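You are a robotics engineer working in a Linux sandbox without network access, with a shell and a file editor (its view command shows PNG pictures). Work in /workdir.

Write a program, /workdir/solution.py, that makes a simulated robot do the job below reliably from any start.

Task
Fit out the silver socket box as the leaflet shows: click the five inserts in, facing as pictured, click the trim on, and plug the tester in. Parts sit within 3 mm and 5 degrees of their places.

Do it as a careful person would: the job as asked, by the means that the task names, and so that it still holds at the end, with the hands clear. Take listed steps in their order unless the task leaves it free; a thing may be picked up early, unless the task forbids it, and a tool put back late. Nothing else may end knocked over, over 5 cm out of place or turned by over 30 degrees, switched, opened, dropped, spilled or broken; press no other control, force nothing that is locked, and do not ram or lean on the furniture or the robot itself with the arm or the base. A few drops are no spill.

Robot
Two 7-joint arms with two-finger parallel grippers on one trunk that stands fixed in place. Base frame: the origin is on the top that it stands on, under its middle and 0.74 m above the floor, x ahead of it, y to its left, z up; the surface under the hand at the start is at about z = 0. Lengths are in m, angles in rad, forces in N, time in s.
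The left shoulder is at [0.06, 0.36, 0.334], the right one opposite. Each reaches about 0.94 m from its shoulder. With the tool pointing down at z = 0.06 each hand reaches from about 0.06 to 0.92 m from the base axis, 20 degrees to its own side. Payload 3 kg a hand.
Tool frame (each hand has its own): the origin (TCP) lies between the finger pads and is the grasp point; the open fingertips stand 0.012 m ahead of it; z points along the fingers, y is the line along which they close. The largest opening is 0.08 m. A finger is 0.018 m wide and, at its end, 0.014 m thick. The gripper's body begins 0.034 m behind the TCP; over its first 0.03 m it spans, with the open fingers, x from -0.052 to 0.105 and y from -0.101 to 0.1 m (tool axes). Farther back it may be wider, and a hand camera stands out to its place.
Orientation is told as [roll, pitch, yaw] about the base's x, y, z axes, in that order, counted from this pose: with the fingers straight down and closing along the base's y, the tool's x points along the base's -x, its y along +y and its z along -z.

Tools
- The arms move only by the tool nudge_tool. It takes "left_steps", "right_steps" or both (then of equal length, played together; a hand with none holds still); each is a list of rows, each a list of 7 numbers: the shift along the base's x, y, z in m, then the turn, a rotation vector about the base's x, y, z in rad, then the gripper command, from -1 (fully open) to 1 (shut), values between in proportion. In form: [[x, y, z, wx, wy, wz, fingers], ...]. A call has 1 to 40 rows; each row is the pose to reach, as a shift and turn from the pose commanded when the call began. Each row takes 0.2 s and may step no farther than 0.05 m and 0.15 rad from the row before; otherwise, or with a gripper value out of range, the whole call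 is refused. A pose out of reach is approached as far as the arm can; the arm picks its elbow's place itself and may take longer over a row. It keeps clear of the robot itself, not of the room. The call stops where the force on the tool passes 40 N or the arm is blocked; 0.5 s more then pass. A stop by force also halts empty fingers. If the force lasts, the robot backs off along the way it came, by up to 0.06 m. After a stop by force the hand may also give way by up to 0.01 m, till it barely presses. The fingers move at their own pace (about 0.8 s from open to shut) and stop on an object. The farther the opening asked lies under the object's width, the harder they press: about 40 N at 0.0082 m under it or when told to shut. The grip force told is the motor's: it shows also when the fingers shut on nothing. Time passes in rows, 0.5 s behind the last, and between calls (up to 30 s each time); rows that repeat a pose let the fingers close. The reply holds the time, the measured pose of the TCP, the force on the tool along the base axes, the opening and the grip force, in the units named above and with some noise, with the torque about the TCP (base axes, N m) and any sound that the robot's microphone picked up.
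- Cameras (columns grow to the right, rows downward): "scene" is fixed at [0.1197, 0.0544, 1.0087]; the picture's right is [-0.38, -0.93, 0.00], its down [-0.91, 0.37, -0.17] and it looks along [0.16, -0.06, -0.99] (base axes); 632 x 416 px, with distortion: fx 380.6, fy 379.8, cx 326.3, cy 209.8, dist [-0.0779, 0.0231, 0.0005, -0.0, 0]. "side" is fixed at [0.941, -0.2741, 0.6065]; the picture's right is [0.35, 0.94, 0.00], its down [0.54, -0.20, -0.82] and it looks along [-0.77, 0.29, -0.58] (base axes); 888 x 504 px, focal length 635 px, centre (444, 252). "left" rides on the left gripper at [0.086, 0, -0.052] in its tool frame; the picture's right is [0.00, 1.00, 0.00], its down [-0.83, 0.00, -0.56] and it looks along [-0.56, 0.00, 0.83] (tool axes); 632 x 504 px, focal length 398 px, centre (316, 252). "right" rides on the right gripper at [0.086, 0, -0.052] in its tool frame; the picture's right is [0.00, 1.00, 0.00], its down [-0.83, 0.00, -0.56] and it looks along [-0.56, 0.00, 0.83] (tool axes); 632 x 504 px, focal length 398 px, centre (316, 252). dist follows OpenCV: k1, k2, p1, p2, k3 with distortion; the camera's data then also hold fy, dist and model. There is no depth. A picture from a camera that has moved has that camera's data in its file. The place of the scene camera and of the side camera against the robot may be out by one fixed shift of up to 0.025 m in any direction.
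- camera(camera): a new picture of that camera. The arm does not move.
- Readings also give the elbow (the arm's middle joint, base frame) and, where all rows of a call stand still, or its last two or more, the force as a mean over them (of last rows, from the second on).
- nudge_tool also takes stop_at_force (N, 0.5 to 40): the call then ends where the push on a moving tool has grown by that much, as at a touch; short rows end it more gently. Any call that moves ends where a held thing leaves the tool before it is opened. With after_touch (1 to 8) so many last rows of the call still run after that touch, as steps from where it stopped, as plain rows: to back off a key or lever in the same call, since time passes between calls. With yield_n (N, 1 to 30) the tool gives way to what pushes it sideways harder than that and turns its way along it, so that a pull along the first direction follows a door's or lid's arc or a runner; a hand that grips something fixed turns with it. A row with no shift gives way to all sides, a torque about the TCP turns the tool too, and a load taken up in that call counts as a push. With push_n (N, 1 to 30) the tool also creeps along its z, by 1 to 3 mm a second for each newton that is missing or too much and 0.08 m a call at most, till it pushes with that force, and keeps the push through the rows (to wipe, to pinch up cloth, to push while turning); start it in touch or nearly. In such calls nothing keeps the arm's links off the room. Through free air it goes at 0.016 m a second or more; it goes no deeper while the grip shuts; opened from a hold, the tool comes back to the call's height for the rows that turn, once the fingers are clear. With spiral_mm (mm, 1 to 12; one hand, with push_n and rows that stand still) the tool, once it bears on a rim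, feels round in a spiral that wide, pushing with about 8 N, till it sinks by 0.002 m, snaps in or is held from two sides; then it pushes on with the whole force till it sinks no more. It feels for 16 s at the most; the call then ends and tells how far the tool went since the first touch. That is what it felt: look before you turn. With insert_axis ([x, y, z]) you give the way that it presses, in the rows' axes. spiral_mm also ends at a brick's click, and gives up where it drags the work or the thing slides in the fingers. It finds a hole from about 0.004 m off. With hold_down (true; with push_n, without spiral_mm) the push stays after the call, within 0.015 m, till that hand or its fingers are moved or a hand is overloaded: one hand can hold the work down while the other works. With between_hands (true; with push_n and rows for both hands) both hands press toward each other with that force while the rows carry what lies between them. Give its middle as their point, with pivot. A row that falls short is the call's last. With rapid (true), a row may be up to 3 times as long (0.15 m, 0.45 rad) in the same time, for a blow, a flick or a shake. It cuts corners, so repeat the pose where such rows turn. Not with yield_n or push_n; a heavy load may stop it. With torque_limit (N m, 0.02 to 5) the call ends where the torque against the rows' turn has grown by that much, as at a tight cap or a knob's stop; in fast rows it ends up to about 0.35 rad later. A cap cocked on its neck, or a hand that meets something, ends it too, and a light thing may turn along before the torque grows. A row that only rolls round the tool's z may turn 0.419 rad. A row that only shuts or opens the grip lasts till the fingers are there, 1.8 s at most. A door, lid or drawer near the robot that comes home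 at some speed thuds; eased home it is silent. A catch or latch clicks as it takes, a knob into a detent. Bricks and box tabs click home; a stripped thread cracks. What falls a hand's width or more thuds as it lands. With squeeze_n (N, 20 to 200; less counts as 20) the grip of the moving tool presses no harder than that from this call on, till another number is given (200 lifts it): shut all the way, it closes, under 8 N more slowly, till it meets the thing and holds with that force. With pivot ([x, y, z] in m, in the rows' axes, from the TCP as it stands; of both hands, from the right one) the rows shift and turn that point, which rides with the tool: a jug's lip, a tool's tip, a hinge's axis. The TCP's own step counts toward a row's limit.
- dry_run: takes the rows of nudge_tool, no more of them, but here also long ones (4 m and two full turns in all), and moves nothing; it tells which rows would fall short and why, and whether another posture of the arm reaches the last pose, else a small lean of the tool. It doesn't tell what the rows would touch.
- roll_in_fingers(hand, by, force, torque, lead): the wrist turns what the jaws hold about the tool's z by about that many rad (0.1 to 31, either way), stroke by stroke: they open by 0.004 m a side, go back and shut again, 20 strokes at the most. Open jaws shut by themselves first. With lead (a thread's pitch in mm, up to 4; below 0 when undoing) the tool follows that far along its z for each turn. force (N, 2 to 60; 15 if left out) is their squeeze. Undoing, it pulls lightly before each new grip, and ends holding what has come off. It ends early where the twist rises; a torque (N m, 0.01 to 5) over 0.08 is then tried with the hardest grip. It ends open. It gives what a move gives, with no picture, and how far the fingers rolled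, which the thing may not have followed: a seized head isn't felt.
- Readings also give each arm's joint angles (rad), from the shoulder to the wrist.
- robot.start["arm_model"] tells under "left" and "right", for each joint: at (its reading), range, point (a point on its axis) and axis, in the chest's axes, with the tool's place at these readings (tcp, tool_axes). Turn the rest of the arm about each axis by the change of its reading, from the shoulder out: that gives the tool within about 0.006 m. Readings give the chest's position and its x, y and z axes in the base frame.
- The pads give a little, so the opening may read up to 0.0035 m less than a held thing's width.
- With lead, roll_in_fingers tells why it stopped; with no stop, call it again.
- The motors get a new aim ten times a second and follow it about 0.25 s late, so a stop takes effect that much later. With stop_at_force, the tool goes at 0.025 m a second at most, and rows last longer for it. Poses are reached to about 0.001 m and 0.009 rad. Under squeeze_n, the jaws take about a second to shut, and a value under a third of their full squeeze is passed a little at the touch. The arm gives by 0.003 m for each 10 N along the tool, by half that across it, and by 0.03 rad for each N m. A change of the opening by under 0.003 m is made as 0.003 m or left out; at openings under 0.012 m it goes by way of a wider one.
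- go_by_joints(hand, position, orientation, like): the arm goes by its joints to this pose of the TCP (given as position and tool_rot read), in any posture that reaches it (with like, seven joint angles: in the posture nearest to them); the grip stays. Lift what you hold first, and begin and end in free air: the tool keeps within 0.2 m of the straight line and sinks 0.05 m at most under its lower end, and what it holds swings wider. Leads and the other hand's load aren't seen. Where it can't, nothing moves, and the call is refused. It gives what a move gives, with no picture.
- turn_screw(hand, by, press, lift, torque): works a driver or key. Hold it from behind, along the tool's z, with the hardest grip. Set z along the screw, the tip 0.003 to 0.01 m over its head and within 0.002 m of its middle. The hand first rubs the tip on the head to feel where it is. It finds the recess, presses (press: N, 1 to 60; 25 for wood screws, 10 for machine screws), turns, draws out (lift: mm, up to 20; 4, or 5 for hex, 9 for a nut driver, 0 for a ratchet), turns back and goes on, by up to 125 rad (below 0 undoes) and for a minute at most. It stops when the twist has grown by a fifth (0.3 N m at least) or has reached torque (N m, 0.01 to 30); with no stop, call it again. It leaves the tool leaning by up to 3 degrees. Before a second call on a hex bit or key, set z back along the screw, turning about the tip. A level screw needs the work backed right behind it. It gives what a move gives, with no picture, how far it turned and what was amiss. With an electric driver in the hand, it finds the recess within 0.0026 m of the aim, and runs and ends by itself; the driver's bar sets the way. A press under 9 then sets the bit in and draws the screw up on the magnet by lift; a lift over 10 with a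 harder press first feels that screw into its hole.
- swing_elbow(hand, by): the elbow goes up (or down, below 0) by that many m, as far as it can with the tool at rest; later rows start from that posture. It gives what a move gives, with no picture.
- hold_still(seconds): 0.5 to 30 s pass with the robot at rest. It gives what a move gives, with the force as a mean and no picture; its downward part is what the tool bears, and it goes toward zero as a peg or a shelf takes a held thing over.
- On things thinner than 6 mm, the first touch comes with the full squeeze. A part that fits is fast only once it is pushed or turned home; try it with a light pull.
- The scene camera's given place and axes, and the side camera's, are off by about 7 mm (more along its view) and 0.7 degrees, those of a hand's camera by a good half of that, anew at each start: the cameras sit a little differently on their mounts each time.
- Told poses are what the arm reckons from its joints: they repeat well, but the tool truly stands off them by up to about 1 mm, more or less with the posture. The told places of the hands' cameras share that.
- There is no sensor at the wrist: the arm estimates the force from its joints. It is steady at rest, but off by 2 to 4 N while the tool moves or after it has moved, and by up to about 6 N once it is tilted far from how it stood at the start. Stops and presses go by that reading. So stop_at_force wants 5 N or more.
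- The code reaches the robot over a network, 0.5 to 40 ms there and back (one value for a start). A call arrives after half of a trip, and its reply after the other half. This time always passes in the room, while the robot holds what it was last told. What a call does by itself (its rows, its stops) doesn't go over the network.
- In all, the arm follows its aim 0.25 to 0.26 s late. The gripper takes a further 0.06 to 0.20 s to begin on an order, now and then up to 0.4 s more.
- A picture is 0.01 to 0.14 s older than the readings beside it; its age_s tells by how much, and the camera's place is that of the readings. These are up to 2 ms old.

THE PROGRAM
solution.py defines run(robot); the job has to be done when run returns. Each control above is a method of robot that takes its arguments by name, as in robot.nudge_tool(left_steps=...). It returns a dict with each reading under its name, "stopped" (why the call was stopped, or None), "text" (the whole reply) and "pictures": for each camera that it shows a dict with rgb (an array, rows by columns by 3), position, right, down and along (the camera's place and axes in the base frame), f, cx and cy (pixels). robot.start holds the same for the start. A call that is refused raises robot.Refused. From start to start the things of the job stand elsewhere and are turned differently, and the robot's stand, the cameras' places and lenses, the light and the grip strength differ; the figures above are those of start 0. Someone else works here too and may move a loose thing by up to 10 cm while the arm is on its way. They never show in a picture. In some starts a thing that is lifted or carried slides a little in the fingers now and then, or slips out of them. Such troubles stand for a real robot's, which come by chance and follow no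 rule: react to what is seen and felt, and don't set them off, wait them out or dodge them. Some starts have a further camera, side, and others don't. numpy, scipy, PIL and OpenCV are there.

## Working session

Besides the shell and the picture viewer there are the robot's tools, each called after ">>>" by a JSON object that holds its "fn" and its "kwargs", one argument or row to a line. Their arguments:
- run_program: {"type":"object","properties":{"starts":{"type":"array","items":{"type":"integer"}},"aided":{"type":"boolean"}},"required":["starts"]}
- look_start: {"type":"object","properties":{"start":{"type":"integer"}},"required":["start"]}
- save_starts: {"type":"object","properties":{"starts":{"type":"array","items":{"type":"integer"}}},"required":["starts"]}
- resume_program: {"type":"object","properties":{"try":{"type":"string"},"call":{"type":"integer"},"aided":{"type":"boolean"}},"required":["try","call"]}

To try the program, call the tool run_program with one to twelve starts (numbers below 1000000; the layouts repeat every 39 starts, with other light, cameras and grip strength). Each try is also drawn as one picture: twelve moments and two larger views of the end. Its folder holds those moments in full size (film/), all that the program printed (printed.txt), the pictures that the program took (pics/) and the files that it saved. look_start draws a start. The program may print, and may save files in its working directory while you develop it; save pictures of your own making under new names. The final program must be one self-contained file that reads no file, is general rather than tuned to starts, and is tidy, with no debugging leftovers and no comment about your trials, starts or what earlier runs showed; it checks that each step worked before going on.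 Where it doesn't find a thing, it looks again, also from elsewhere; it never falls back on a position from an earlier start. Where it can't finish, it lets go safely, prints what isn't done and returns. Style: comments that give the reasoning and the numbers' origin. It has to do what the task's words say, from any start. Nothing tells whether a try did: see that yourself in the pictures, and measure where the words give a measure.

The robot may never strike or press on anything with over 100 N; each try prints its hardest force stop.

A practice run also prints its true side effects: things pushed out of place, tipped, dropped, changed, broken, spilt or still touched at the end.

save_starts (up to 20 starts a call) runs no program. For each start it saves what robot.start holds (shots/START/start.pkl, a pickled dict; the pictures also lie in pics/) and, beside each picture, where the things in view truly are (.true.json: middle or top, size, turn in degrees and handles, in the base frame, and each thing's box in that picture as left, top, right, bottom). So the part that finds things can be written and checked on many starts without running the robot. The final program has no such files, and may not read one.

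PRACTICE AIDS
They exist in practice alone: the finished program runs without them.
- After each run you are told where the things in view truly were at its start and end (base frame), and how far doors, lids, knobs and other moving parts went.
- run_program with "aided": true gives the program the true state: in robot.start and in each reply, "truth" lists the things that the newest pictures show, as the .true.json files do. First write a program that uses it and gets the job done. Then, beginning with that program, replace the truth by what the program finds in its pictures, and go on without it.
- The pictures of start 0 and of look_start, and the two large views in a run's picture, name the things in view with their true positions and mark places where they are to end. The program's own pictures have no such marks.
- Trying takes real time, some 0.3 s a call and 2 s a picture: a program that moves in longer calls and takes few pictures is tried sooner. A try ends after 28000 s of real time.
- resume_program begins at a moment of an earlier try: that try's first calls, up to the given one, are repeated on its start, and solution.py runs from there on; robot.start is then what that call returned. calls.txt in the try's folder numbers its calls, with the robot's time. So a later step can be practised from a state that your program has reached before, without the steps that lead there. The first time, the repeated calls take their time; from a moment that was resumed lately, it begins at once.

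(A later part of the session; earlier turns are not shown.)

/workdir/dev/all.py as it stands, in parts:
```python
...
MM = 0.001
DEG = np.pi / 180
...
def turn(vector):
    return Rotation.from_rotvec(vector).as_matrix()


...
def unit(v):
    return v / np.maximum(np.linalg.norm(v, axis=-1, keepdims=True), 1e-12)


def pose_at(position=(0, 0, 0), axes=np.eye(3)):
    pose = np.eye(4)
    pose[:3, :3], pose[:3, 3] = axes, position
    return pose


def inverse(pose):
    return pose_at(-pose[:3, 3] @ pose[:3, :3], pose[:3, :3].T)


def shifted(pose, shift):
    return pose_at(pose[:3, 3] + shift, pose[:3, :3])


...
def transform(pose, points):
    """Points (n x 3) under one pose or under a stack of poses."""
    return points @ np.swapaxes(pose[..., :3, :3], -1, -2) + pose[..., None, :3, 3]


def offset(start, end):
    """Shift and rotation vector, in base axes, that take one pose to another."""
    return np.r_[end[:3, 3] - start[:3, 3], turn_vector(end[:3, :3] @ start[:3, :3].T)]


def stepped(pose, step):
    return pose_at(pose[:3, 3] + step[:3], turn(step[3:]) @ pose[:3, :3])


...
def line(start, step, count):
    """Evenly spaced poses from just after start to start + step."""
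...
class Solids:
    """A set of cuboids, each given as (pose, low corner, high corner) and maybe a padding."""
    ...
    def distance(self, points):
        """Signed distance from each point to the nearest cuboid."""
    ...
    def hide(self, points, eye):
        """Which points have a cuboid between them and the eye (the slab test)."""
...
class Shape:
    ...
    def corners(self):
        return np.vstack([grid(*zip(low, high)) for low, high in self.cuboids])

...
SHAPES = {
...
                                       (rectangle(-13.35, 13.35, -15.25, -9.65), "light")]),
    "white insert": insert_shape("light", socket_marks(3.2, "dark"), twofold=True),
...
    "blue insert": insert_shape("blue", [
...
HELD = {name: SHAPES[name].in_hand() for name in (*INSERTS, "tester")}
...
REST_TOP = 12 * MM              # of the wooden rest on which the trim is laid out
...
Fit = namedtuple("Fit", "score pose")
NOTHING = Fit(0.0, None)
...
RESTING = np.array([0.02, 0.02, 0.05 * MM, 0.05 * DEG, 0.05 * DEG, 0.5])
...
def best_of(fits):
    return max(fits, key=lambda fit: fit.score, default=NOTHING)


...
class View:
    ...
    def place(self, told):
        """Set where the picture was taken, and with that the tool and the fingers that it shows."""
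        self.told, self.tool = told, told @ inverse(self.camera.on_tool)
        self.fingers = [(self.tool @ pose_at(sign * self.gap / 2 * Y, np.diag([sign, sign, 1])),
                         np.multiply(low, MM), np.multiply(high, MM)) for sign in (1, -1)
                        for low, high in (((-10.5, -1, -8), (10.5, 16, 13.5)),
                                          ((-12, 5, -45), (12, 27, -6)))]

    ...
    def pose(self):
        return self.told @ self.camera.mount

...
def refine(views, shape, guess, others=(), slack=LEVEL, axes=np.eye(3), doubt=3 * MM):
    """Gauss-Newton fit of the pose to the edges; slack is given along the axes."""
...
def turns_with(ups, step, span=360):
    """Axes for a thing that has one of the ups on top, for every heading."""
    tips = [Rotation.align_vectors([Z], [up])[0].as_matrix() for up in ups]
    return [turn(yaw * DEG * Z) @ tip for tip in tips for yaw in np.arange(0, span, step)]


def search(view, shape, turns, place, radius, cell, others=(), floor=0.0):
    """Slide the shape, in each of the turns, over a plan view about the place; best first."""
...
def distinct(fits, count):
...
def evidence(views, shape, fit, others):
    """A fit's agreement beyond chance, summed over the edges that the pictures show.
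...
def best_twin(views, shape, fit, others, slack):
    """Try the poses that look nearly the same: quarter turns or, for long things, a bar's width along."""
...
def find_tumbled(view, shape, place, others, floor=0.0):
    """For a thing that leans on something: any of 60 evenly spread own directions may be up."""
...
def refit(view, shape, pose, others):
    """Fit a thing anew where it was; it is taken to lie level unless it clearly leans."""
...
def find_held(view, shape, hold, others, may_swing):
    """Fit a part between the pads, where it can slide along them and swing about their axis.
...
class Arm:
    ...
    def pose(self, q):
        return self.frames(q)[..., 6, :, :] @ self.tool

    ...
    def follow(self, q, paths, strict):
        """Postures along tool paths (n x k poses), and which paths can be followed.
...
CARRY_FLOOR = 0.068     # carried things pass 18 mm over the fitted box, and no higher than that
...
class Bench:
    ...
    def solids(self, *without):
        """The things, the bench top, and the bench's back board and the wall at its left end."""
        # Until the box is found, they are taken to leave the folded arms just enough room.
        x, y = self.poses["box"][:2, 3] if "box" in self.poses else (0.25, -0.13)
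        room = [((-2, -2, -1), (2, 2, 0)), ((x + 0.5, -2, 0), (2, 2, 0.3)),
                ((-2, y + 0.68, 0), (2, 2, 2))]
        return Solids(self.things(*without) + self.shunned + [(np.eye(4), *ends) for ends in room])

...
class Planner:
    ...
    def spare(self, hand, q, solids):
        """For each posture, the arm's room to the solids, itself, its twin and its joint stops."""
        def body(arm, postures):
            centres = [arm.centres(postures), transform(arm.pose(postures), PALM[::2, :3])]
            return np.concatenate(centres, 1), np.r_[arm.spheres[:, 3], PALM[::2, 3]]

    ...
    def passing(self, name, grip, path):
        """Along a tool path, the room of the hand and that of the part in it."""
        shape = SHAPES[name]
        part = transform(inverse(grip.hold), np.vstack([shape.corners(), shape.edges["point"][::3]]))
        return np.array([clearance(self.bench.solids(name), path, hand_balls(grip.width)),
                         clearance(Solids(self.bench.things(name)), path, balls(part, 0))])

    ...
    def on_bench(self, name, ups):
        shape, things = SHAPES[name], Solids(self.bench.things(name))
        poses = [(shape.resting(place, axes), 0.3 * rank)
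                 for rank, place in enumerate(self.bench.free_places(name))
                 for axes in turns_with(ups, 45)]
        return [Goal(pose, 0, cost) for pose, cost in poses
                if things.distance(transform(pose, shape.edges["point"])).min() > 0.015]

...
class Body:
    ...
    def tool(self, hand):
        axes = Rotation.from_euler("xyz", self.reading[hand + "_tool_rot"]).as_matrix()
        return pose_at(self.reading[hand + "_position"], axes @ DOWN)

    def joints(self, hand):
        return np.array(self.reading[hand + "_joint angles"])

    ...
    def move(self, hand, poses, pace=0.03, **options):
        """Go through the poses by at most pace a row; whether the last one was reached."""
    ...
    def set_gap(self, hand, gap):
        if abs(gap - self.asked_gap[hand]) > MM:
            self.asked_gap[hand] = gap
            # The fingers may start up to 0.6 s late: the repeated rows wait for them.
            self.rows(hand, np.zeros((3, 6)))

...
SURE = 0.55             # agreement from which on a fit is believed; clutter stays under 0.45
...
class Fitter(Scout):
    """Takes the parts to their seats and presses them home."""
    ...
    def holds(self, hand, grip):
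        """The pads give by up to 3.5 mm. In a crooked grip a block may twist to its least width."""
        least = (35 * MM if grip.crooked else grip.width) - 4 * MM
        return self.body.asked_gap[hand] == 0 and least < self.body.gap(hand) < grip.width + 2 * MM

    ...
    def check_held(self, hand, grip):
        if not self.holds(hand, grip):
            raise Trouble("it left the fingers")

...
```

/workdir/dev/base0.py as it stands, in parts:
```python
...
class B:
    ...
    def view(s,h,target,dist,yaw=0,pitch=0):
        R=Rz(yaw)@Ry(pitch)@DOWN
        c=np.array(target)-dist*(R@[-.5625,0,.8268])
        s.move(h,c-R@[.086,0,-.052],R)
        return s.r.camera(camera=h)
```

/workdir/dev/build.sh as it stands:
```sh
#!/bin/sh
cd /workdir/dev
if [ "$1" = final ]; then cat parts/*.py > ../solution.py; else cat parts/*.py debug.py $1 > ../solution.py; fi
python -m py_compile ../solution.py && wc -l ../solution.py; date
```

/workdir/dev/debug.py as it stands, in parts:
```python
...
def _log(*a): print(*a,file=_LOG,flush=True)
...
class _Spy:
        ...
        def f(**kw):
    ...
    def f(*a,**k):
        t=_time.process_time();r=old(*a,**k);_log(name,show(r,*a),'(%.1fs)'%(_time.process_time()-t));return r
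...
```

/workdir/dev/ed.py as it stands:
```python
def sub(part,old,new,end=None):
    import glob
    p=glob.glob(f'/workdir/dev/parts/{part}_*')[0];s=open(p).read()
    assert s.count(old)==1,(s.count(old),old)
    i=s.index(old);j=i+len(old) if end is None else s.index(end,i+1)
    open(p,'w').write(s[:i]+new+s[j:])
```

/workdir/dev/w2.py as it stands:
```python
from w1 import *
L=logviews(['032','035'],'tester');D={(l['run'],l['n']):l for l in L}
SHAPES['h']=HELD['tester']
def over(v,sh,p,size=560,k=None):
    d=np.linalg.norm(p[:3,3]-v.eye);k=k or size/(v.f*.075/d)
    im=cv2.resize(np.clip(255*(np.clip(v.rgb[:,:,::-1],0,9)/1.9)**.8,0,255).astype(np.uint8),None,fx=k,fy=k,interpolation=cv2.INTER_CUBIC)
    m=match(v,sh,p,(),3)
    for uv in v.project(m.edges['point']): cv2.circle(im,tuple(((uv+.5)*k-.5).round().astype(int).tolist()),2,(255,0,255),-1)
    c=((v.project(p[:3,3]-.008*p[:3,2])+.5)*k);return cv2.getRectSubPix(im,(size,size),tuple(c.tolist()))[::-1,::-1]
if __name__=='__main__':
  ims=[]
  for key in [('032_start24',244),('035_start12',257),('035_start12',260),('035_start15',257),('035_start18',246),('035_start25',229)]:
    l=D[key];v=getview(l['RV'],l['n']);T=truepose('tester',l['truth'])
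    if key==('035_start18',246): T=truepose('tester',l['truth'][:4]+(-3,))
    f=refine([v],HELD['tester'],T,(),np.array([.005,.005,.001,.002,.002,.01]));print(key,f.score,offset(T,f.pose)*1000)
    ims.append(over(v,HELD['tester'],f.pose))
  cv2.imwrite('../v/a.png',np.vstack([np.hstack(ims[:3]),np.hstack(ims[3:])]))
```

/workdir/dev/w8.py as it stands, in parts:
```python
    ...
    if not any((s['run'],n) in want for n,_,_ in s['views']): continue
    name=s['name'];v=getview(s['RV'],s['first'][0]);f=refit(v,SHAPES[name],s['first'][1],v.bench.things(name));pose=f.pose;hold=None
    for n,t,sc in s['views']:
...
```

```bash
cd /workdir/dev; cat > e.py <<'E'
from ed import sub
sub('b','''        self.ups = ups                  # the own axes that can point up when it lies at rest
''','''        self.ups = np.array(ups)        # the own directions that can point up when it lies at rest
''')
sub('b','''        return pose_at([*place[:2], floor - (self.corners() @ axes[2]).min()], axes)
''','''        return pose_at([*place[:2], floor - (self.corners() @ axes[2]).min()], axes)

    def bottom(self, pose):
        return transform(pose, self.corners())[:, 2].min()

    def nearest_up(self, pose):
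        return self.ups[(self.ups @ pose[2, :3]).argmax()]

    def lean(self, pose):
        return np.arccos(min(self.nearest_up(pose) @ pose[2, :3], 1))


# An insert lies 4 degrees aslant on its sides, as its face plate is wider than its body.
FLANKS = unit(np.array([X, -X, Y, -Y]) + 0.068 * Z)
''')
sub('b','ups=(Z, X, -X, Y, -Y, -Z), twofold','ups=(Z, *FLANKS, -Z), twofold')
sub('b','ups=(Y, X, -Z))','ups=(Y, -Y, X, -X, -Z))')
sub('c','''def find_resting(view, shape, place, others, ups, floor=0.0):
    fits = search(view, shape, turns_with(ups, 10), place, 0.03, 1.5 * MM, others, floor)
''','''def as_lying(views, shape, fit, others):
    """Hold a free fit to how things can lie: level, or else propped up by something."""
    def borne(fit, sunk):
        touching = Solids(others).distance(transform(fit.pose, shape.edges["point"])).min() < doubt
        return Fit(fit.score - 0.3 * (not touching or shape.bottom(fit.pose) < -sunk), fit.pose)

    # Distance shows worst. If a known floor is near, the thing is slid onto it along the sight.
    sight = fit.pose[:3, 3] - views[0].eye
    doubt = 3 * MM + 0.025 * np.linalg.norm(sight)
    choices = [(0.06, borne(fit, doubt))]
    if shape.lean(fit.pose) < 12 * DEG:
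        righting = np.cross(fit.pose[:3, :3] @ shape.nearest_up(fit.pose), Z)
        level = refine(views, shape, stepped(fit.pose, np.r_[0, 0, 0, righting]), others, ALOFT)
        choices.append((0.03, borne(level, 0)))
        for floor in (0, REST_TOP) if shape is SHAPES["trim"] else (0,):
            height = shape.bottom(level.pose) - floor
            if abs(height) < 2 * doubt and unit(sight)[2] < -0.3:
                guess = shifted(level.pose, -sight * height / sight[2])
                choices.append((0, refine(views, shape, guess, others, RESTING)))
    return max(choices, key=lambda choice: choice[1].score - choice[0])[1]


def find_resting(view, shape, place, others):
    fits = search(view, shape, turns_with(shape.ups[:1], 10), place, 0.03, 1.5 * MM, others)
''')
sub('c','''LOOSE = np''','''ALOFT = np.array([0.02, 0.02, 0.01, 0.2 * DEG, 0.2 * DEG, 0.5])
LOOSE = np''')
sub('c','''    fits = [refine([view], shape, f.pose, others, LOOSE, doubt=5 * MM) for f in distinct(fits, 16)]
''','''    fits = [as_lying([view], shape, refine([view], shape, fit.pose, others, LOOSE, doubt=5 * MM), others)
            for fit in distinct(fits, 16)]
    if not fits:
        return NOTHING
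    return refit([view], shape, max(fits, key=lambda f: evidence([view], shape, f, others)).pose, others)


''',end='def find_long')
sub('c','''def refit(view, shape, pose, others):''','''def refit(views, shape, pose, others):
    """Fit a thing anew where it was."""
    fit = best_twin(views, shape, refine(views, shape, pose, others, LOOSE), others, LOOSE)
    return as_lying(views, shape, fit, others)


''',end='def find_seated')
sub('c','refit(view, shape, guess, others) for','refit([view], shape, guess, others) for')
sub('c','[refit(view, shape, fit.pose, others)]','[refit([view], shape, fit.pose, others)]')
sub('c','others, shape.ups[:1])','others)')
sub('c','''    floor = max(transform(pose, shape.corners())[:, 2].min(), 0)
    guesses = [pose] + [refit(view, shape''','''    floor = max(shape.bottom(pose), 0)
    guesses = [pose] + [refit([view], shape''')
sub('c','''    fit = best_of(refine(views, shape, guess, others, LOOSE) for guess in guesses
                  if views and guess is not None)
''','''    fit = best_of(refit(views, shape, guess, others) for guess in guesses if views and guess is not None)
''')
sub('c','return Fit(min(scores, default=0), fit.pose)','return Fit(min(fit.score, min(scores, default=0)), fit.pose)')
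sub('c','''    floor = transform(guess, shape.corners())[:, 2].min()
    fits = search(view, shape, [guess[:3, :3]], guess[:3, 3], 0.02, 1.5 * MM, others, floor)
''','''    fits = search(view, shape, [guess[:3, :3]], guess[:3, 3], 0.02, 1.5 * MM, others, shape.bottom(guess))
''')
sub('g','fit = refit(view, shape, pose, others)','fit = refit([view], shape, pose, others)')
sub('g','''                floor = max(transform(pose, shape.corners())[:, 2].min(), 0)
''','''                other = find_tumbled(view, shape, pose[:3, 3], others, max(shape.bottom(pose), 0))
                if evidence([view], shape, other, others) > evidence([view], shape, fit, others) + 4:
                    fit = other
''',end='            if fit.score > SURE:')
sub('g','''        leans = np.abs((view.tool @ inverse(grip.hold))[2, :3]).max() < np.cos(3 * DEG)
        fit = find_held(view, HELD[name], grip.hold, others, leans or self.holds(hand, grip))
''','''        shape, pose = HELD[name], view.tool @ inverse(grip.hold)
        if Solids(others).hide(transform(pose, shape.patches["point"]), view.eye).mean() > 0.8:
            return grip, view       # something stands between it and the camera
        may_swing = self.holds(hand, grip) or shape.lean(pose) > 3 * DEG
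        fit = find_held(view, shape, grip.hold, others, may_swing)
''')
sub('e','''    lowest = transform(tool @ inverse(hold), SHAPES[name].corners())[:, 2].min()
    return shifted(tool, (CARRY_FLOOR - lowest) * Z)''','''    return shifted(tool, (CARRY_FLOOR - SHAPES[name].bottom(tool @ inverse(hold))) * Z)''')
sub('e','if name == "tester" else (X, -X, Y, -Y))','if name == "tester" else FLANKS)')
sub('e','''        ups = (X, -X, Y, -Y, -Z) if name == "tester" else (X, -X, Y, -Y, -Z, Z)
        goals = self.on_bench(name, [max(ups, key=lambda up: up @ pose[2, :3])])
''','''        goals = self.on_bench(name, [SHAPES[name].nearest_up(pose)])
''')
E
python e.py; sed -i 's/f=refit(v,/f=refit([v],/' w7.py w8.py
cat > drop.py <<'E'
_haul=Fitter.haul;_dropped=set();_rng=np.random.default_rng()
_tr=Fitter.transfer
def _transfer(s,plan): _S['name']=plan.name;return _tr(s,plan)
Fitter.transfer=_transfer
def _h(s,hand,grip,path,trail):
    n=_S['name']
    if n in _dropped or _rng.random()<.15: return _haul(s,hand,grip,path,trail)
    _dropped.add(n);b=s.body
    _haul(s,hand,grip,path[:int(len(path)*_rng.uniform(.35,1))],trail)
    t=b.tool(hand);a=0 if n=='trim' else _rng.uniform(-.7,.7)
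    goal=pose_at(t[:3,3]+.015*Z,turn(a*t[:3,1])@t[:3,:3]);way=line(t,offset(t,goal),6)
    q,ok=s.arms[hand].follow(b.joints(hand),way[None],True)
    if ok[0] and s.planner.spare(hand,q,s.bench.solids(n)).min()>.015 and s.planner.passing(n,grip,way).min()>.012: b.move(hand,[goal]);trail+=[t]
    _log('DROP',n,a);b.set_gap(hand,.08);b.robot.hold_still(seconds=1);b.set_gap(hand,0);s.check_held(hand,grip)
Fitter.haul=_h
E
sh build.sh drop.py; export OMP_NUM_THREADS=1; python w7.py 036_start6 036_start0
```

```text
2160 ../solution.py
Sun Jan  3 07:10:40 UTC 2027
036_start0 | white insert | #113 0.19>0.15 sw0.0 e[14.3  7.8 -5.8] et32.6
036_start6 | white insert | #108 0.88>0.92 sw0.0 e[ 0.9 -0.9 -0.1] et0.1 | #111 0.92>0.88 sw-0.0 e[ 0.1  0.8 -0.6] et2.6 | #113 0.92>0.89 sw0.0 e[-0.4  0.9 -0.2] et2.9
036_start6 | black insert | #142 0.00>0.00 sw0.0 e[-0.5 -1.5  0. ] et0.0
036_start6 | black insert | #154 0.00>0.00 sw0.0 e[0.2 0.3 0. ] et0.0
036_start6 | black insert | #164 0.15>0.16 sw-0.0 e[-0.1  0.1  0. ] et0.0
036_start6 | black insert | #176 0.06>0.07 sw-0.0 e[-2.4 -2.8 -6.1] et0.0
58 [0.0025 0.8446]
```

```bash
cd /workdir; ls dev dev/parts; wc -l dev/parts/*; cat dev/build.sh; cat dev/drop.py
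```

```text
dev:
all.py
all2.sh
base0.py
blk.py
blk2.py
build.sh
cal0.pkl
common.py
ctx.sh
debug.py
dims.py
drop.py
e.py
e1.py
ed.py
exp1.py
exp2.py
exp_head.py
exp_tilt.py
held.py
kin0.py
lg.sh
lib.py
mkres.py
mont.py
o.txt
o1.txt
o2.txt
parts
parts_v1
parts_v2
plot.py
probe.py
reg.py
res.py
show.py
sn1.py
survey_prog.py
t1.py
t10.py
t11.py
t12.py
t2.py
t3.py
t4.py
t5.py
t6.py
t7.py
t8.py
t9.py
u1.py
u2.py
u3.py
u4.py
u5.py
u6.py
u7.py
u8.py
v1.py
v2.py
v3.py
v4.py
w1.py
w10.py
w2.py
w3.py
w4.py
w5.py
w6.py
w7.py
w8.py
w9.py
why.py
why2.py
why3.py
why4.py
why5.py

dev/parts:
a_head.py
b_shapes.py
c_vision.py
d_arm.py
e_plan.py
f_body.py
g_job.py
   128 dev/parts/a_head.py
   251 dev/parts/b_shapes.py
   520 dev/parts/c_vision.py
   131 dev/parts/d_arm.py
   464 dev/parts/e_plan.py
   111 dev/parts/f_body.py
   479 dev/parts/g_job.py
  2084 total
#!/bin/sh
cd /workdir/dev
if [ "$1" = final ]; then cat parts/*.py > ../solution.py; else cat parts/*.py debug.py $1 > ../solution.py; fi
python -m py_compile ../solution.py && wc -l ../solution.py; date
_haul=Fitter.haul;_dropped=set();_rng=np.random.default_rng()
_tr=Fitter.transfer
def _transfer(s,plan): _S['name']=plan.name;return _tr(s,plan)
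Fitter.transfer=_transfer
def _h(s,hand,grip,path,trail):
    n=_S['name']
    if n in _dropped or _rng.random()<.15: return _haul(s,hand,grip,path,trail)
    _dropped.add(n);b=s.body
    _haul(s,hand,grip,path[:int(len(path)*_rng.uniform(.35,1))],trail)
    t=b.tool(hand);a=0 if n=='trim' else _rng.uniform(-.7,.7)
    goal=pose_at(t[:3,3]+.015*Z,turn(a*t[:3,1])@t[:3,:3]);way=line(t,offset(t,goal),6)
    q,ok=s.arms[hand].follow(b.joints(hand),way[None],True)
    if ok[0] and s.planner.spare(hand,q,s.bench.solids(n)).min()>.015 and s.planner.passing(n,grip,way).min()>.012: b.move(hand,[goal]);trail+=[t]
    _log('DROP',n,a);b.set_gap(hand,.08);b.robot.hold_still(seconds=1);b.set_gap(hand,0);s.check_held(hand,grip)
Fitter.haul=_h
```

```bash
cd /workdir; cat dev/parts/a_head.py dev/parts/b_shapes.py
```

```text
"""Fit out the socket box: five inserts, the trim frame, then the tester.

Every thing is known by its shape and is found by fitting that shape to the edges in the hand
cameras' pictures. A planner picks hand, grip and path against a model of the arms and of what
was seen. Each step is checked by sight and touch and is repeated where it did not take.

Poses are 4 x 4 matrices in the base frame; lengths are in m unless they are multiplied by MM.
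"""
import copy
import itertools
from collections import Counter, namedtuple

import cv2
import numpy as np
from scipy.spatial.transform import Rotation

MM = 0.001
DEG = np.pi / 180
X, Y, Z = np.eye(3)
HANDS = ("left", "right")
SIDE = {"left": 1, "right": -1}
# The tool's axes at roll = pitch = yaw = 0, and the hand camera's place and view in them.
DOWN = np.diag([-1.0, 1.0, -1.0])
CAMERA_AT = np.array([0.086, 0, -0.052])
CAMERA_ALONG = np.array([-0.5625, 0, 0.8268])


# ---------------------------------------------------------------------------------- geometry

def turn(vector):
    return Rotation.from_rotvec(vector).as_matrix()


def turn_vector(matrix):
    return Rotation.from_matrix(matrix).as_rotvec()


def unit(v):
    return v / np.maximum(np.linalg.norm(v, axis=-1, keepdims=True), 1e-12)


def pose_at(position=(0, 0, 0), axes=np.eye(3)):
    pose = np.eye(4)
    pose[:3, :3], pose[:3, 3] = axes, position
    return pose


def inverse(pose):
    return pose_at(-pose[:3, 3] @ pose[:3, :3], pose[:3, :3].T)


def shifted(pose, shift):
    return pose_at(pose[:3, 3] + shift, pose[:3, :3])


def backed(tool, distance):
    """The tool pose drawn back along its fingers."""
    return shifted(tool, -distance * tool[:3, 2])


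def transform(pose, points):
    """Points (n x 3) under one pose or under a stack of poses."""
    return points @ np.swapaxes(pose[..., :3, :3], -1, -2) + pose[..., None, :3, 3]


def offset(start, end):
    """Shift and rotation vector, in base axes, that take one pose to another."""
    return np.r_[end[:3, 3] - start[:3, 3], turn_vector(end[:3, :3] @ start[:3, :3].T)]


def stepped(pose, step):
    return pose_at(pose[:3, 3] + step[:3], turn(step[3:]) @ pose[:3, :3])


def near(a, b, distance, angle):
    step = offset(a, b)
    return np.linalg.norm(step[:3]) <= distance and np.linalg.norm(step[3:]) <= angle


def line(start, step, count):
    """Evenly spaced poses from just after start to start + step."""
    steps = np.outer(np.arange(1, count + 1) / count, step)
    poses = np.tile(start, (count, 1, 1))
    poses[:, :3, :3] = turn(steps[:, 3:]) @ start[:3, :3]
    poses[:, :3, 3] += steps[:, :3]
    return poses


def grid(*axes):
    return np.array(list(itertools.product(*axes)), float)


class Solids:
    """A set of cuboids, each given as (pose, low corner, high corner) and maybe a padding."""

    def __init__(self, cuboids):
        self.cuboids = [(*cuboid, 0)[:4] for cuboid in cuboids]
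        self.axes = np.array([p[:3, :3] for p, *_ in self.cuboids]).reshape(-1, 3, 3)
        self.middle = np.array([p[:3, 3] @ p[:3, :3] + np.add(lo, hi) / 2
                                for p, lo, hi, _ in self.cuboids]).reshape(-1, 1, 3)
        self.half = np.array([np.subtract(hi, lo) / 2
                              for _, lo, hi, _ in self.cuboids]).reshape(-1, 1, 3)
        self.padding = np.array([cuboid[3] for cuboid in self.cuboids])

    def distance(self, points):
        """Signed distance from each point to the nearest cuboid."""
        flat = points.reshape(-1, 3).T
        nearest = np.full(flat.shape[1], np.inf)
        for axes, middle, half, padding in zip(self.axes, self.middle, self.half, self.padding):
            beyond = np.abs(axes.T @ flat - middle.T) - half.T
            outside = np.sqrt((np.maximum(beyond, 0) ** 2).sum(0))
            nearest = np.minimum(nearest, outside + np.minimum(beyond.max(0), 0) - padding)
        return nearest.reshape(points.shape[:-1])

    def near(self, point, radius):
        """Only the cuboids within the radius of the point."""
        beyond = np.abs(point @ self.axes - self.middle[:, 0]) - self.half[:, 0]
        return Solids(itertools.compress(self.cuboids, beyond.max(1) < radius + self.padding))

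    def hide(self, points, eye):
        """Which points have a cuboid between them and the eye (the slab test)."""
        start = points @ self.axes - self.middle
        way = (eye - points) @ self.axes + 1e-12
        a, b = (-self.half - start) / way, (self.half - start) / way
        enter, leave = np.minimum(a, b).max(-1), np.maximum(a, b).min(-1)
        return ((enter < leave) & (leave > 0) & (enter < 1)).any(0)


# ------------------------------------------------------------------------------------ shapes
# Sizes are the parts' own, in mm. Each part's axes are those of the leaflet's view from above:
# x to the right, y away from the reader, z up.

# For each colour, the mix of red, green and blue that drops where an area of that colour ends.
# The mixes for hues add up to nothing, so shadows on the grey bench leave no edge in them.
CHANNELS = {"light": (0.33, 0.33, 0.33), "dark": (-0.33, -0.33, -0.33), "red": (1, -0.5, -0.5),
            "green": (-0.7, 1, -0.3), "blue": (-0.7, -0.3, 1), "yellow": (0.6, 0.4, -1),
            "wood": (0.8, 0.2, -1), "any": (0.33, 0.33, 0.33)}
COLOURS = list(CHANNELS)
MIXES = np.array(list(CHANNELS.values()), np.float32)
ANY = COLOURS.index("any")      # for edges that may rise or drop, as on bare metal
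# Hue and its tolerance (degrees), and the saturation from which on the colour is certain.
HUES = {"red": (0, 18, 0.4), "green": (140, 35, 0.35), "blue": (222, 20, 0.5),
        "yellow": (43, 12, 0.66), "wood": (32, 12, 0.3)}

# An OUTLINE shows only where the surface turns away from the camera; a BORDER parts two colours
# on one face; a STROKE is a thin printed line.
OUTLINE, BORDER, STROKE = range(3)
EDGE = np.dtype([("point", float, 3), ("along", float, 3), ("face", float, 3),
                 ("other", float, 3), ("radius", float), ("colour", int), ("kind", int),
                 ("detail", bool)])
PATCH = np.dtype([("point", float, 3), ("face", float, 3), ("colour", int)])


def rectangle(x0, x1, y0, y1):
    return np.array([[x0, y0], [x1, y0], [x1, y1], [x0, y1]], float)


def circle(x, y, radius):
    count = int(np.clip(2 * radius, 8, 24))
    angles = np.arange(count) * 2 * np.pi / count
    return [x, y] + radius / np.cos(np.pi / count) * np.c_[np.cos(angles), np.sin(angles)]


class Shape:
    """A thing as cuboids (its bulk) and as sample points of its edges and colours (its look)."""

    def __init__(self, colour, spacing=4, ups=(Z,), twofold=True):
        self.colour, self.spacing = colour, spacing
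        self.ups = np.array(ups)        # the own directions that can point up when it lies at rest
        self.twofold = twofold          # it is the same after half a turn about its z
        self.cuboids = []
        self.edges, self.patches = np.zeros(0, EDGE), np.zeros(0, PATCH)

    def edge(self, a, b, face, other, colour, kind=OUTLINE, radius=0.0, detail=False):
        a, b = np.array(a, float), np.array(b, float)
        count = max(1, int(np.linalg.norm(b - a) / self.spacing))
        self.edges = np.append(self.edges, np.array(
            [((a + (b - a) * k / (count + 1)) * MM, unit(b - a), face, other, radius * MM,
              COLOURS.index(colour), kind, detail) for k in range(1, count + 1)], EDGE))

    def paint(self, points, face, colour):
        self.patches = np.append(self.patches, np.array(
            [(p * MM, face, COLOURS.index(colour)) for p in points], PATCH))

    def bulk(self, low, high):
        self.cuboids.append((np.multiply(low, MM), np.multiply(high, MM)))

    def walls(self, corners, bottom, top, colour, radius=0.0):
        """The outline of an upright prism; corners run anticlockwise, or clockwise for a hole."""
        normals = unit(np.cross(np.c_[np.roll(corners, -1, 0) - corners, np.zeros(4)], Z))
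        for k, (a, b) in enumerate(zip(corners, np.roll(corners, -1, 0))):
            self.edge([*a, top], [*b, top], Z, normals[k], colour, radius=radius)
            self.edge([*a, bottom], [*b, bottom], -Z, normals[k], colour, radius=radius)
            if np.cross(normals[k - 1], normals[k])[2] > 0:
                self.edge([*a, bottom], [*a, top], normals[k - 1], normals[k], colour,
                          radius=radius)

    def block(self, low, high, colour, radius=0.0):
        self.bulk(low, high)
        a, b = np.add(low, radius), np.subtract(high, radius)
        self.walls(rectangle(a[0], b[0], a[1], b[1]), a[2], b[2], colour, radius)
        counts = np.maximum(1, np.subtract(high, low) // 8).astype(int)
        spans = [lo + (hi - lo) * (np.arange(n) + 0.5) / n for lo, hi, n in zip(low, high, counts)]
        for axis in range(3):
            for sign, level in ((-1, low[axis]), (1, high[axis])):
                points = grid(*spans[:axis], [level], *spans[axis + 1:])
                self.paint(points, sign * np.eye(3)[axis], colour)

    def mark(self, corners, level, colour, kind=BORDER, proud=0.35):
        """Something printed on, or cut into, the top face."""
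        level += proud
        for a, b in zip(corners, np.roll(corners, -1, 0)):
            outward = unit(np.cross([*(b - a), 0], Z))
            self.edge([*a, level], [*b, level], Z, outward, colour, kind, detail=True)
        if kind == BORDER:
            covered = [p["face"][2] > 0 and cv2.pointPolygonTest(
                corners.astype(np.float32), tuple(p["point"][:2] / MM), True) > -1
                for p in self.patches]
            self.patches = self.patches[~np.array(covered, bool)]

    def in_hand(self):
        """The same shape on any ground and in the hand's shadow, where white looks grey."""
        shape = copy.deepcopy(self)
        shape.edges["colour"][shape.edges["kind"] == OUTLINE] = ANY
        shape.patches["colour"][shape.patches["colour"] == COLOURS.index("light")] = ANY
        return shape

    def placed(self, pose, grow=0.0):
        return [(pose, low - grow, high + grow) for low, high in self.cuboids]

    def corners(self):
        return np.vstack([grid(*zip(low, high)) for low, high in self.cuboids])

    def resting(self, place, axes, floor=0.0):
        """The pose with these axes whose lowest corner is on the floor."""
        return pose_at([*place[:2], floor - (self.corners() @ axes[2]).min()], axes)

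    def bottom(self, pose):
        return transform(pose, self.corners())[:, 2].min()

    def nearest_up(self, pose):
        return self.ups[(self.ups @ pose[2, :3]).argmax()]

    def lean(self, pose):
        return np.arccos(min(self.nearest_up(pose) @ pose[2, :3], 1))


# An insert lies 4 degrees aslant on its sides, as its face plate is wider than its body.
FLANKS = unit(np.array([X, -X, Y, -Y]) + 0.068 * Z)


def insert_shape(colour, marks, twofold=False):
    shape = Shape(colour, ups=(Z, *FLANKS, -Z), twofold=twofold)
    shape.block((-22.42, -22.42, 11), (22.42, 22.42, 19), colour, radius=0.8)
    shape.block((-20.38, -20.38, -19), (20.38, 20.38, 11), "dark", radius=1.1)
    for corners, *look in marks:
        shape.mark(corners, 19, *look)
    return shape


def tester_shape():
    shape = Shape("yellow", ups=(Y, -Y, X, -X, -Z))
    shape.block((-19.8, -17.8, -18.3), (19.8, 17.8, 17.5), "yellow", radius=4)
    for signs, k in itertools.product(grid(*[(-1, 1)] * 3), range(3)):
        corner, (face, a, b) = signs * (15.8, 13.8, 13.9) - 0.4 * Z, np.roll(np.diag(signs), k, 0)
        shape.edge(corner + a - b, corner - a + b, face, unit(a + b), "yellow", radius=4)
    for x in (-9.5, 9.5):
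        shape.bulk((x - 2, -2, -37.5), (x + 2, 2, -17.5))
        for side, front in itertools.product((X, -X), (Y, -Y)):
            shape.edge((x, 0, -38), (x, 0, -17.5), side, front, "any", radius=1.9, detail=True)
        # Where the tips end tells best how the tester leans, so they count threefold.
        for side in (X, -X, Y, -Y) * 3:
            tip, along = np.array([x, 0, -35.7]), np.cross(side, Z)
            shape.edge(tip - along, tip + along, -Z, side, "any", radius=1.9, detail=True)
    for x in (-8.5, 0, 8.5):
        shape.mark(circle(x, 0, 3.07), 17.5, "dark")
    return shape


PITCH = 52          # from bay to bay
BAYS = PITCH * np.arange(-2, 3)


def trim_shape(creases=False):
    """From very close, the creases between its top and the windows' walls show too."""
    shape = Shape("dark", spacing=8)
    shape.walls(rectangle(-134.7, 134.7, -27.85, 27.85), -2.95, 2.95, "dark", radius=1)
    for x in BAYS:
        window = rectangle(x - 23.1, x + 23.1, -23.1, 23.1)
        shape.walls(window[::-1], -3.95, 3.95, "dark")
        if creases:
            shape.mark(window, 3.95, "any", proud=0)
    for y in (-26.1, 26.1):
        shape.bulk((-136, y - 2.9, -4), (136, y + 2.9, 4))
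        shape.paint(grid(np.linspace(-130, 130, 16), [y], [4]), Z, "dark")
    for x0, x1 in zip(np.r_[-136, BAYS + 23.2], np.r_[BAYS - 23.2, 136]):
        shape.bulk((x0, -23.2, -4), (x1, 23.2, 4))
        shape.paint(grid([(x0 + x1) / 2], [-12, 0, 12], [4]), Z, "dark")
    return shape


def box_shape():
    """Its origin is the middle of its top face."""
    shape = Shape("light")
    shape.bulk((-146, -30.5, -42), (146, 30.5, 0))
    shape.bulk((-170, -12, -42), (170, 12, -36))
    for x in BAYS:
        shape.mark(rectangle(x - 20.75, x + 20.75, -20.75, 20.75), 0, "dark", proud=0)
    shape.paint(grid(np.linspace(-130, 130, 11), [-25, 25], [0]), Z, "light")
    shape.paint(grid(BAYS, [-8, 0, 8], [0]), Z, "dark")
    return shape


def stand_shape():
    shape = Shape("wood", spacing=5)
    shape.block((-30, -26, -12.5), (30, 26, 12.5), "wood")
    shape.mark(rectangle(-30, 30, -4.5, 4.5), 12.5, "dark", proud=0)
    return shape


def socket_marks(hole, ring):
    return [(circle(-9.5, 0, hole), "dark"), (circle(9.5, 0, hole), "dark"),
            (circle(0, 0, 18.05), ring, STROKE)]


INSERTS = ("red insert", "white insert", "black insert", "blue insert", "green insert")
PARTS = (*INSERTS, "trim", "tester")    # in the leaflet's order
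SHAPES = {
    "red insert": insert_shape("red", [(circle(0, 6, 8), "light", BORDER, 0.9),
                                       (rectangle(-13.35, 13.35, -15.25, -9.65), "light")]),
    "white insert": insert_shape("light", socket_marks(3.2, "dark"), twofold=True),
    "black insert": insert_shape("dark", socket_marks(2.1, "light"), twofold=True),
    "blue insert": insert_shape("blue", [
        (rectangle(-16.45, -2.95, 3.7, 10.15), "light", STROKE),
        (rectangle(2.95, 16.45, 3.7, 10.15), "light", STROKE),
        (rectangle(-4.55, 4.55, -10.85, -7.4), "light", STROKE)]),
    "green insert": insert_shape("green", [
        (rectangle(-14.1, 14.1, 9.55, 16.7), "light"),
        (np.array([[-7.1, 2.6], [-7.1, -8.75], [-3.05, -8.75], [-3.05, -12.75], [3.05, -12.75],
                   [3.05, -8.75], [7.1, -8.75], [7.1, 2.6]]), "dark")]),
    "tester": tester_shape(), "trim": trim_shape(), "box": box_shape(), "stand": stand_shape()}


def fitted_box(count):
    """The box together with the face plates of its first so many inserts."""
    shape = box_shape()
    for name, x in zip(INSERTS[:count], BAYS):
        shape.bulk((x - 22.5, -22.5, 0), (x + 22.5, 22.5, 8))
        for key in ("edges", "patches"):
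            own, added = getattr(shape, key), getattr(SHAPES[name], key).copy()
            added["point"] += np.multiply((x, 0, -11), MM)
            covered = np.abs(own["point"][:, :2] / MM - (x, 0)).max(1) < 22.5
            setattr(shape, key, np.append(own[~covered], added[added["point"][:, 2] > 0]))
    return shape


# How the parts look in the hand. Only the trim is darker than whatever it is carried over.
HELD = {name: SHAPES[name].in_hand() for name in (*INSERTS, "tester")}
HELD["trim"] = trim_shape(creases=True)
# How far each part goes into or onto its seat, and its points that have to find the way in.
DEPTH = {**dict.fromkeys(INSERTS, 30 * MM), "trim": 8 * MM, "tester": 20 * MM}
LEADING = {**dict.fromkeys(INSERTS, MM * grid((-20, 20), (-20, 20), [-19])),
           "trim": MM * grid((-104, 104), [0], [-4]), "tester": MM * grid((-9.5, 9.5), [0], [-37.5])}
BOX_TOP = 42 * MM
REST_TOP = 12 * MM              # of the wooden rest on which the trim is laid out
FACE_TOP = BOX_TOP + 8 * MM     # face plates and trim are equally thick and lie on the box
FACING = turn(-90 * DEG * Z)    # the leaflet's axes for a reader who stands where the robot does

# The leaflet is an A3 board that leans back at 62 degrees. It is located, as an obstacle, by its
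# step numbers and drawings: mm to the right of its middle and up from its foot.
LEAN = turn(62 * DEG * X)
INK = MM * np.array(
    [(x, 259, 0) for x in (-190, -110, -53, -30, 50, 106, 130, 187)]
    + [(x, 204, 0) for x in (-157, -77, 82, 163)]
    + [(x, 126, 0) for x in (-190, -132, -110, -29, 29)]
    + [(-157, 66, 0), (4, 69, 0), (61, 77, 0), (86, 73, 0), (111, 68, 0)]
    + [(x, 67, 0) for x in (141, 166, 191)]) @ LEAN.T
```

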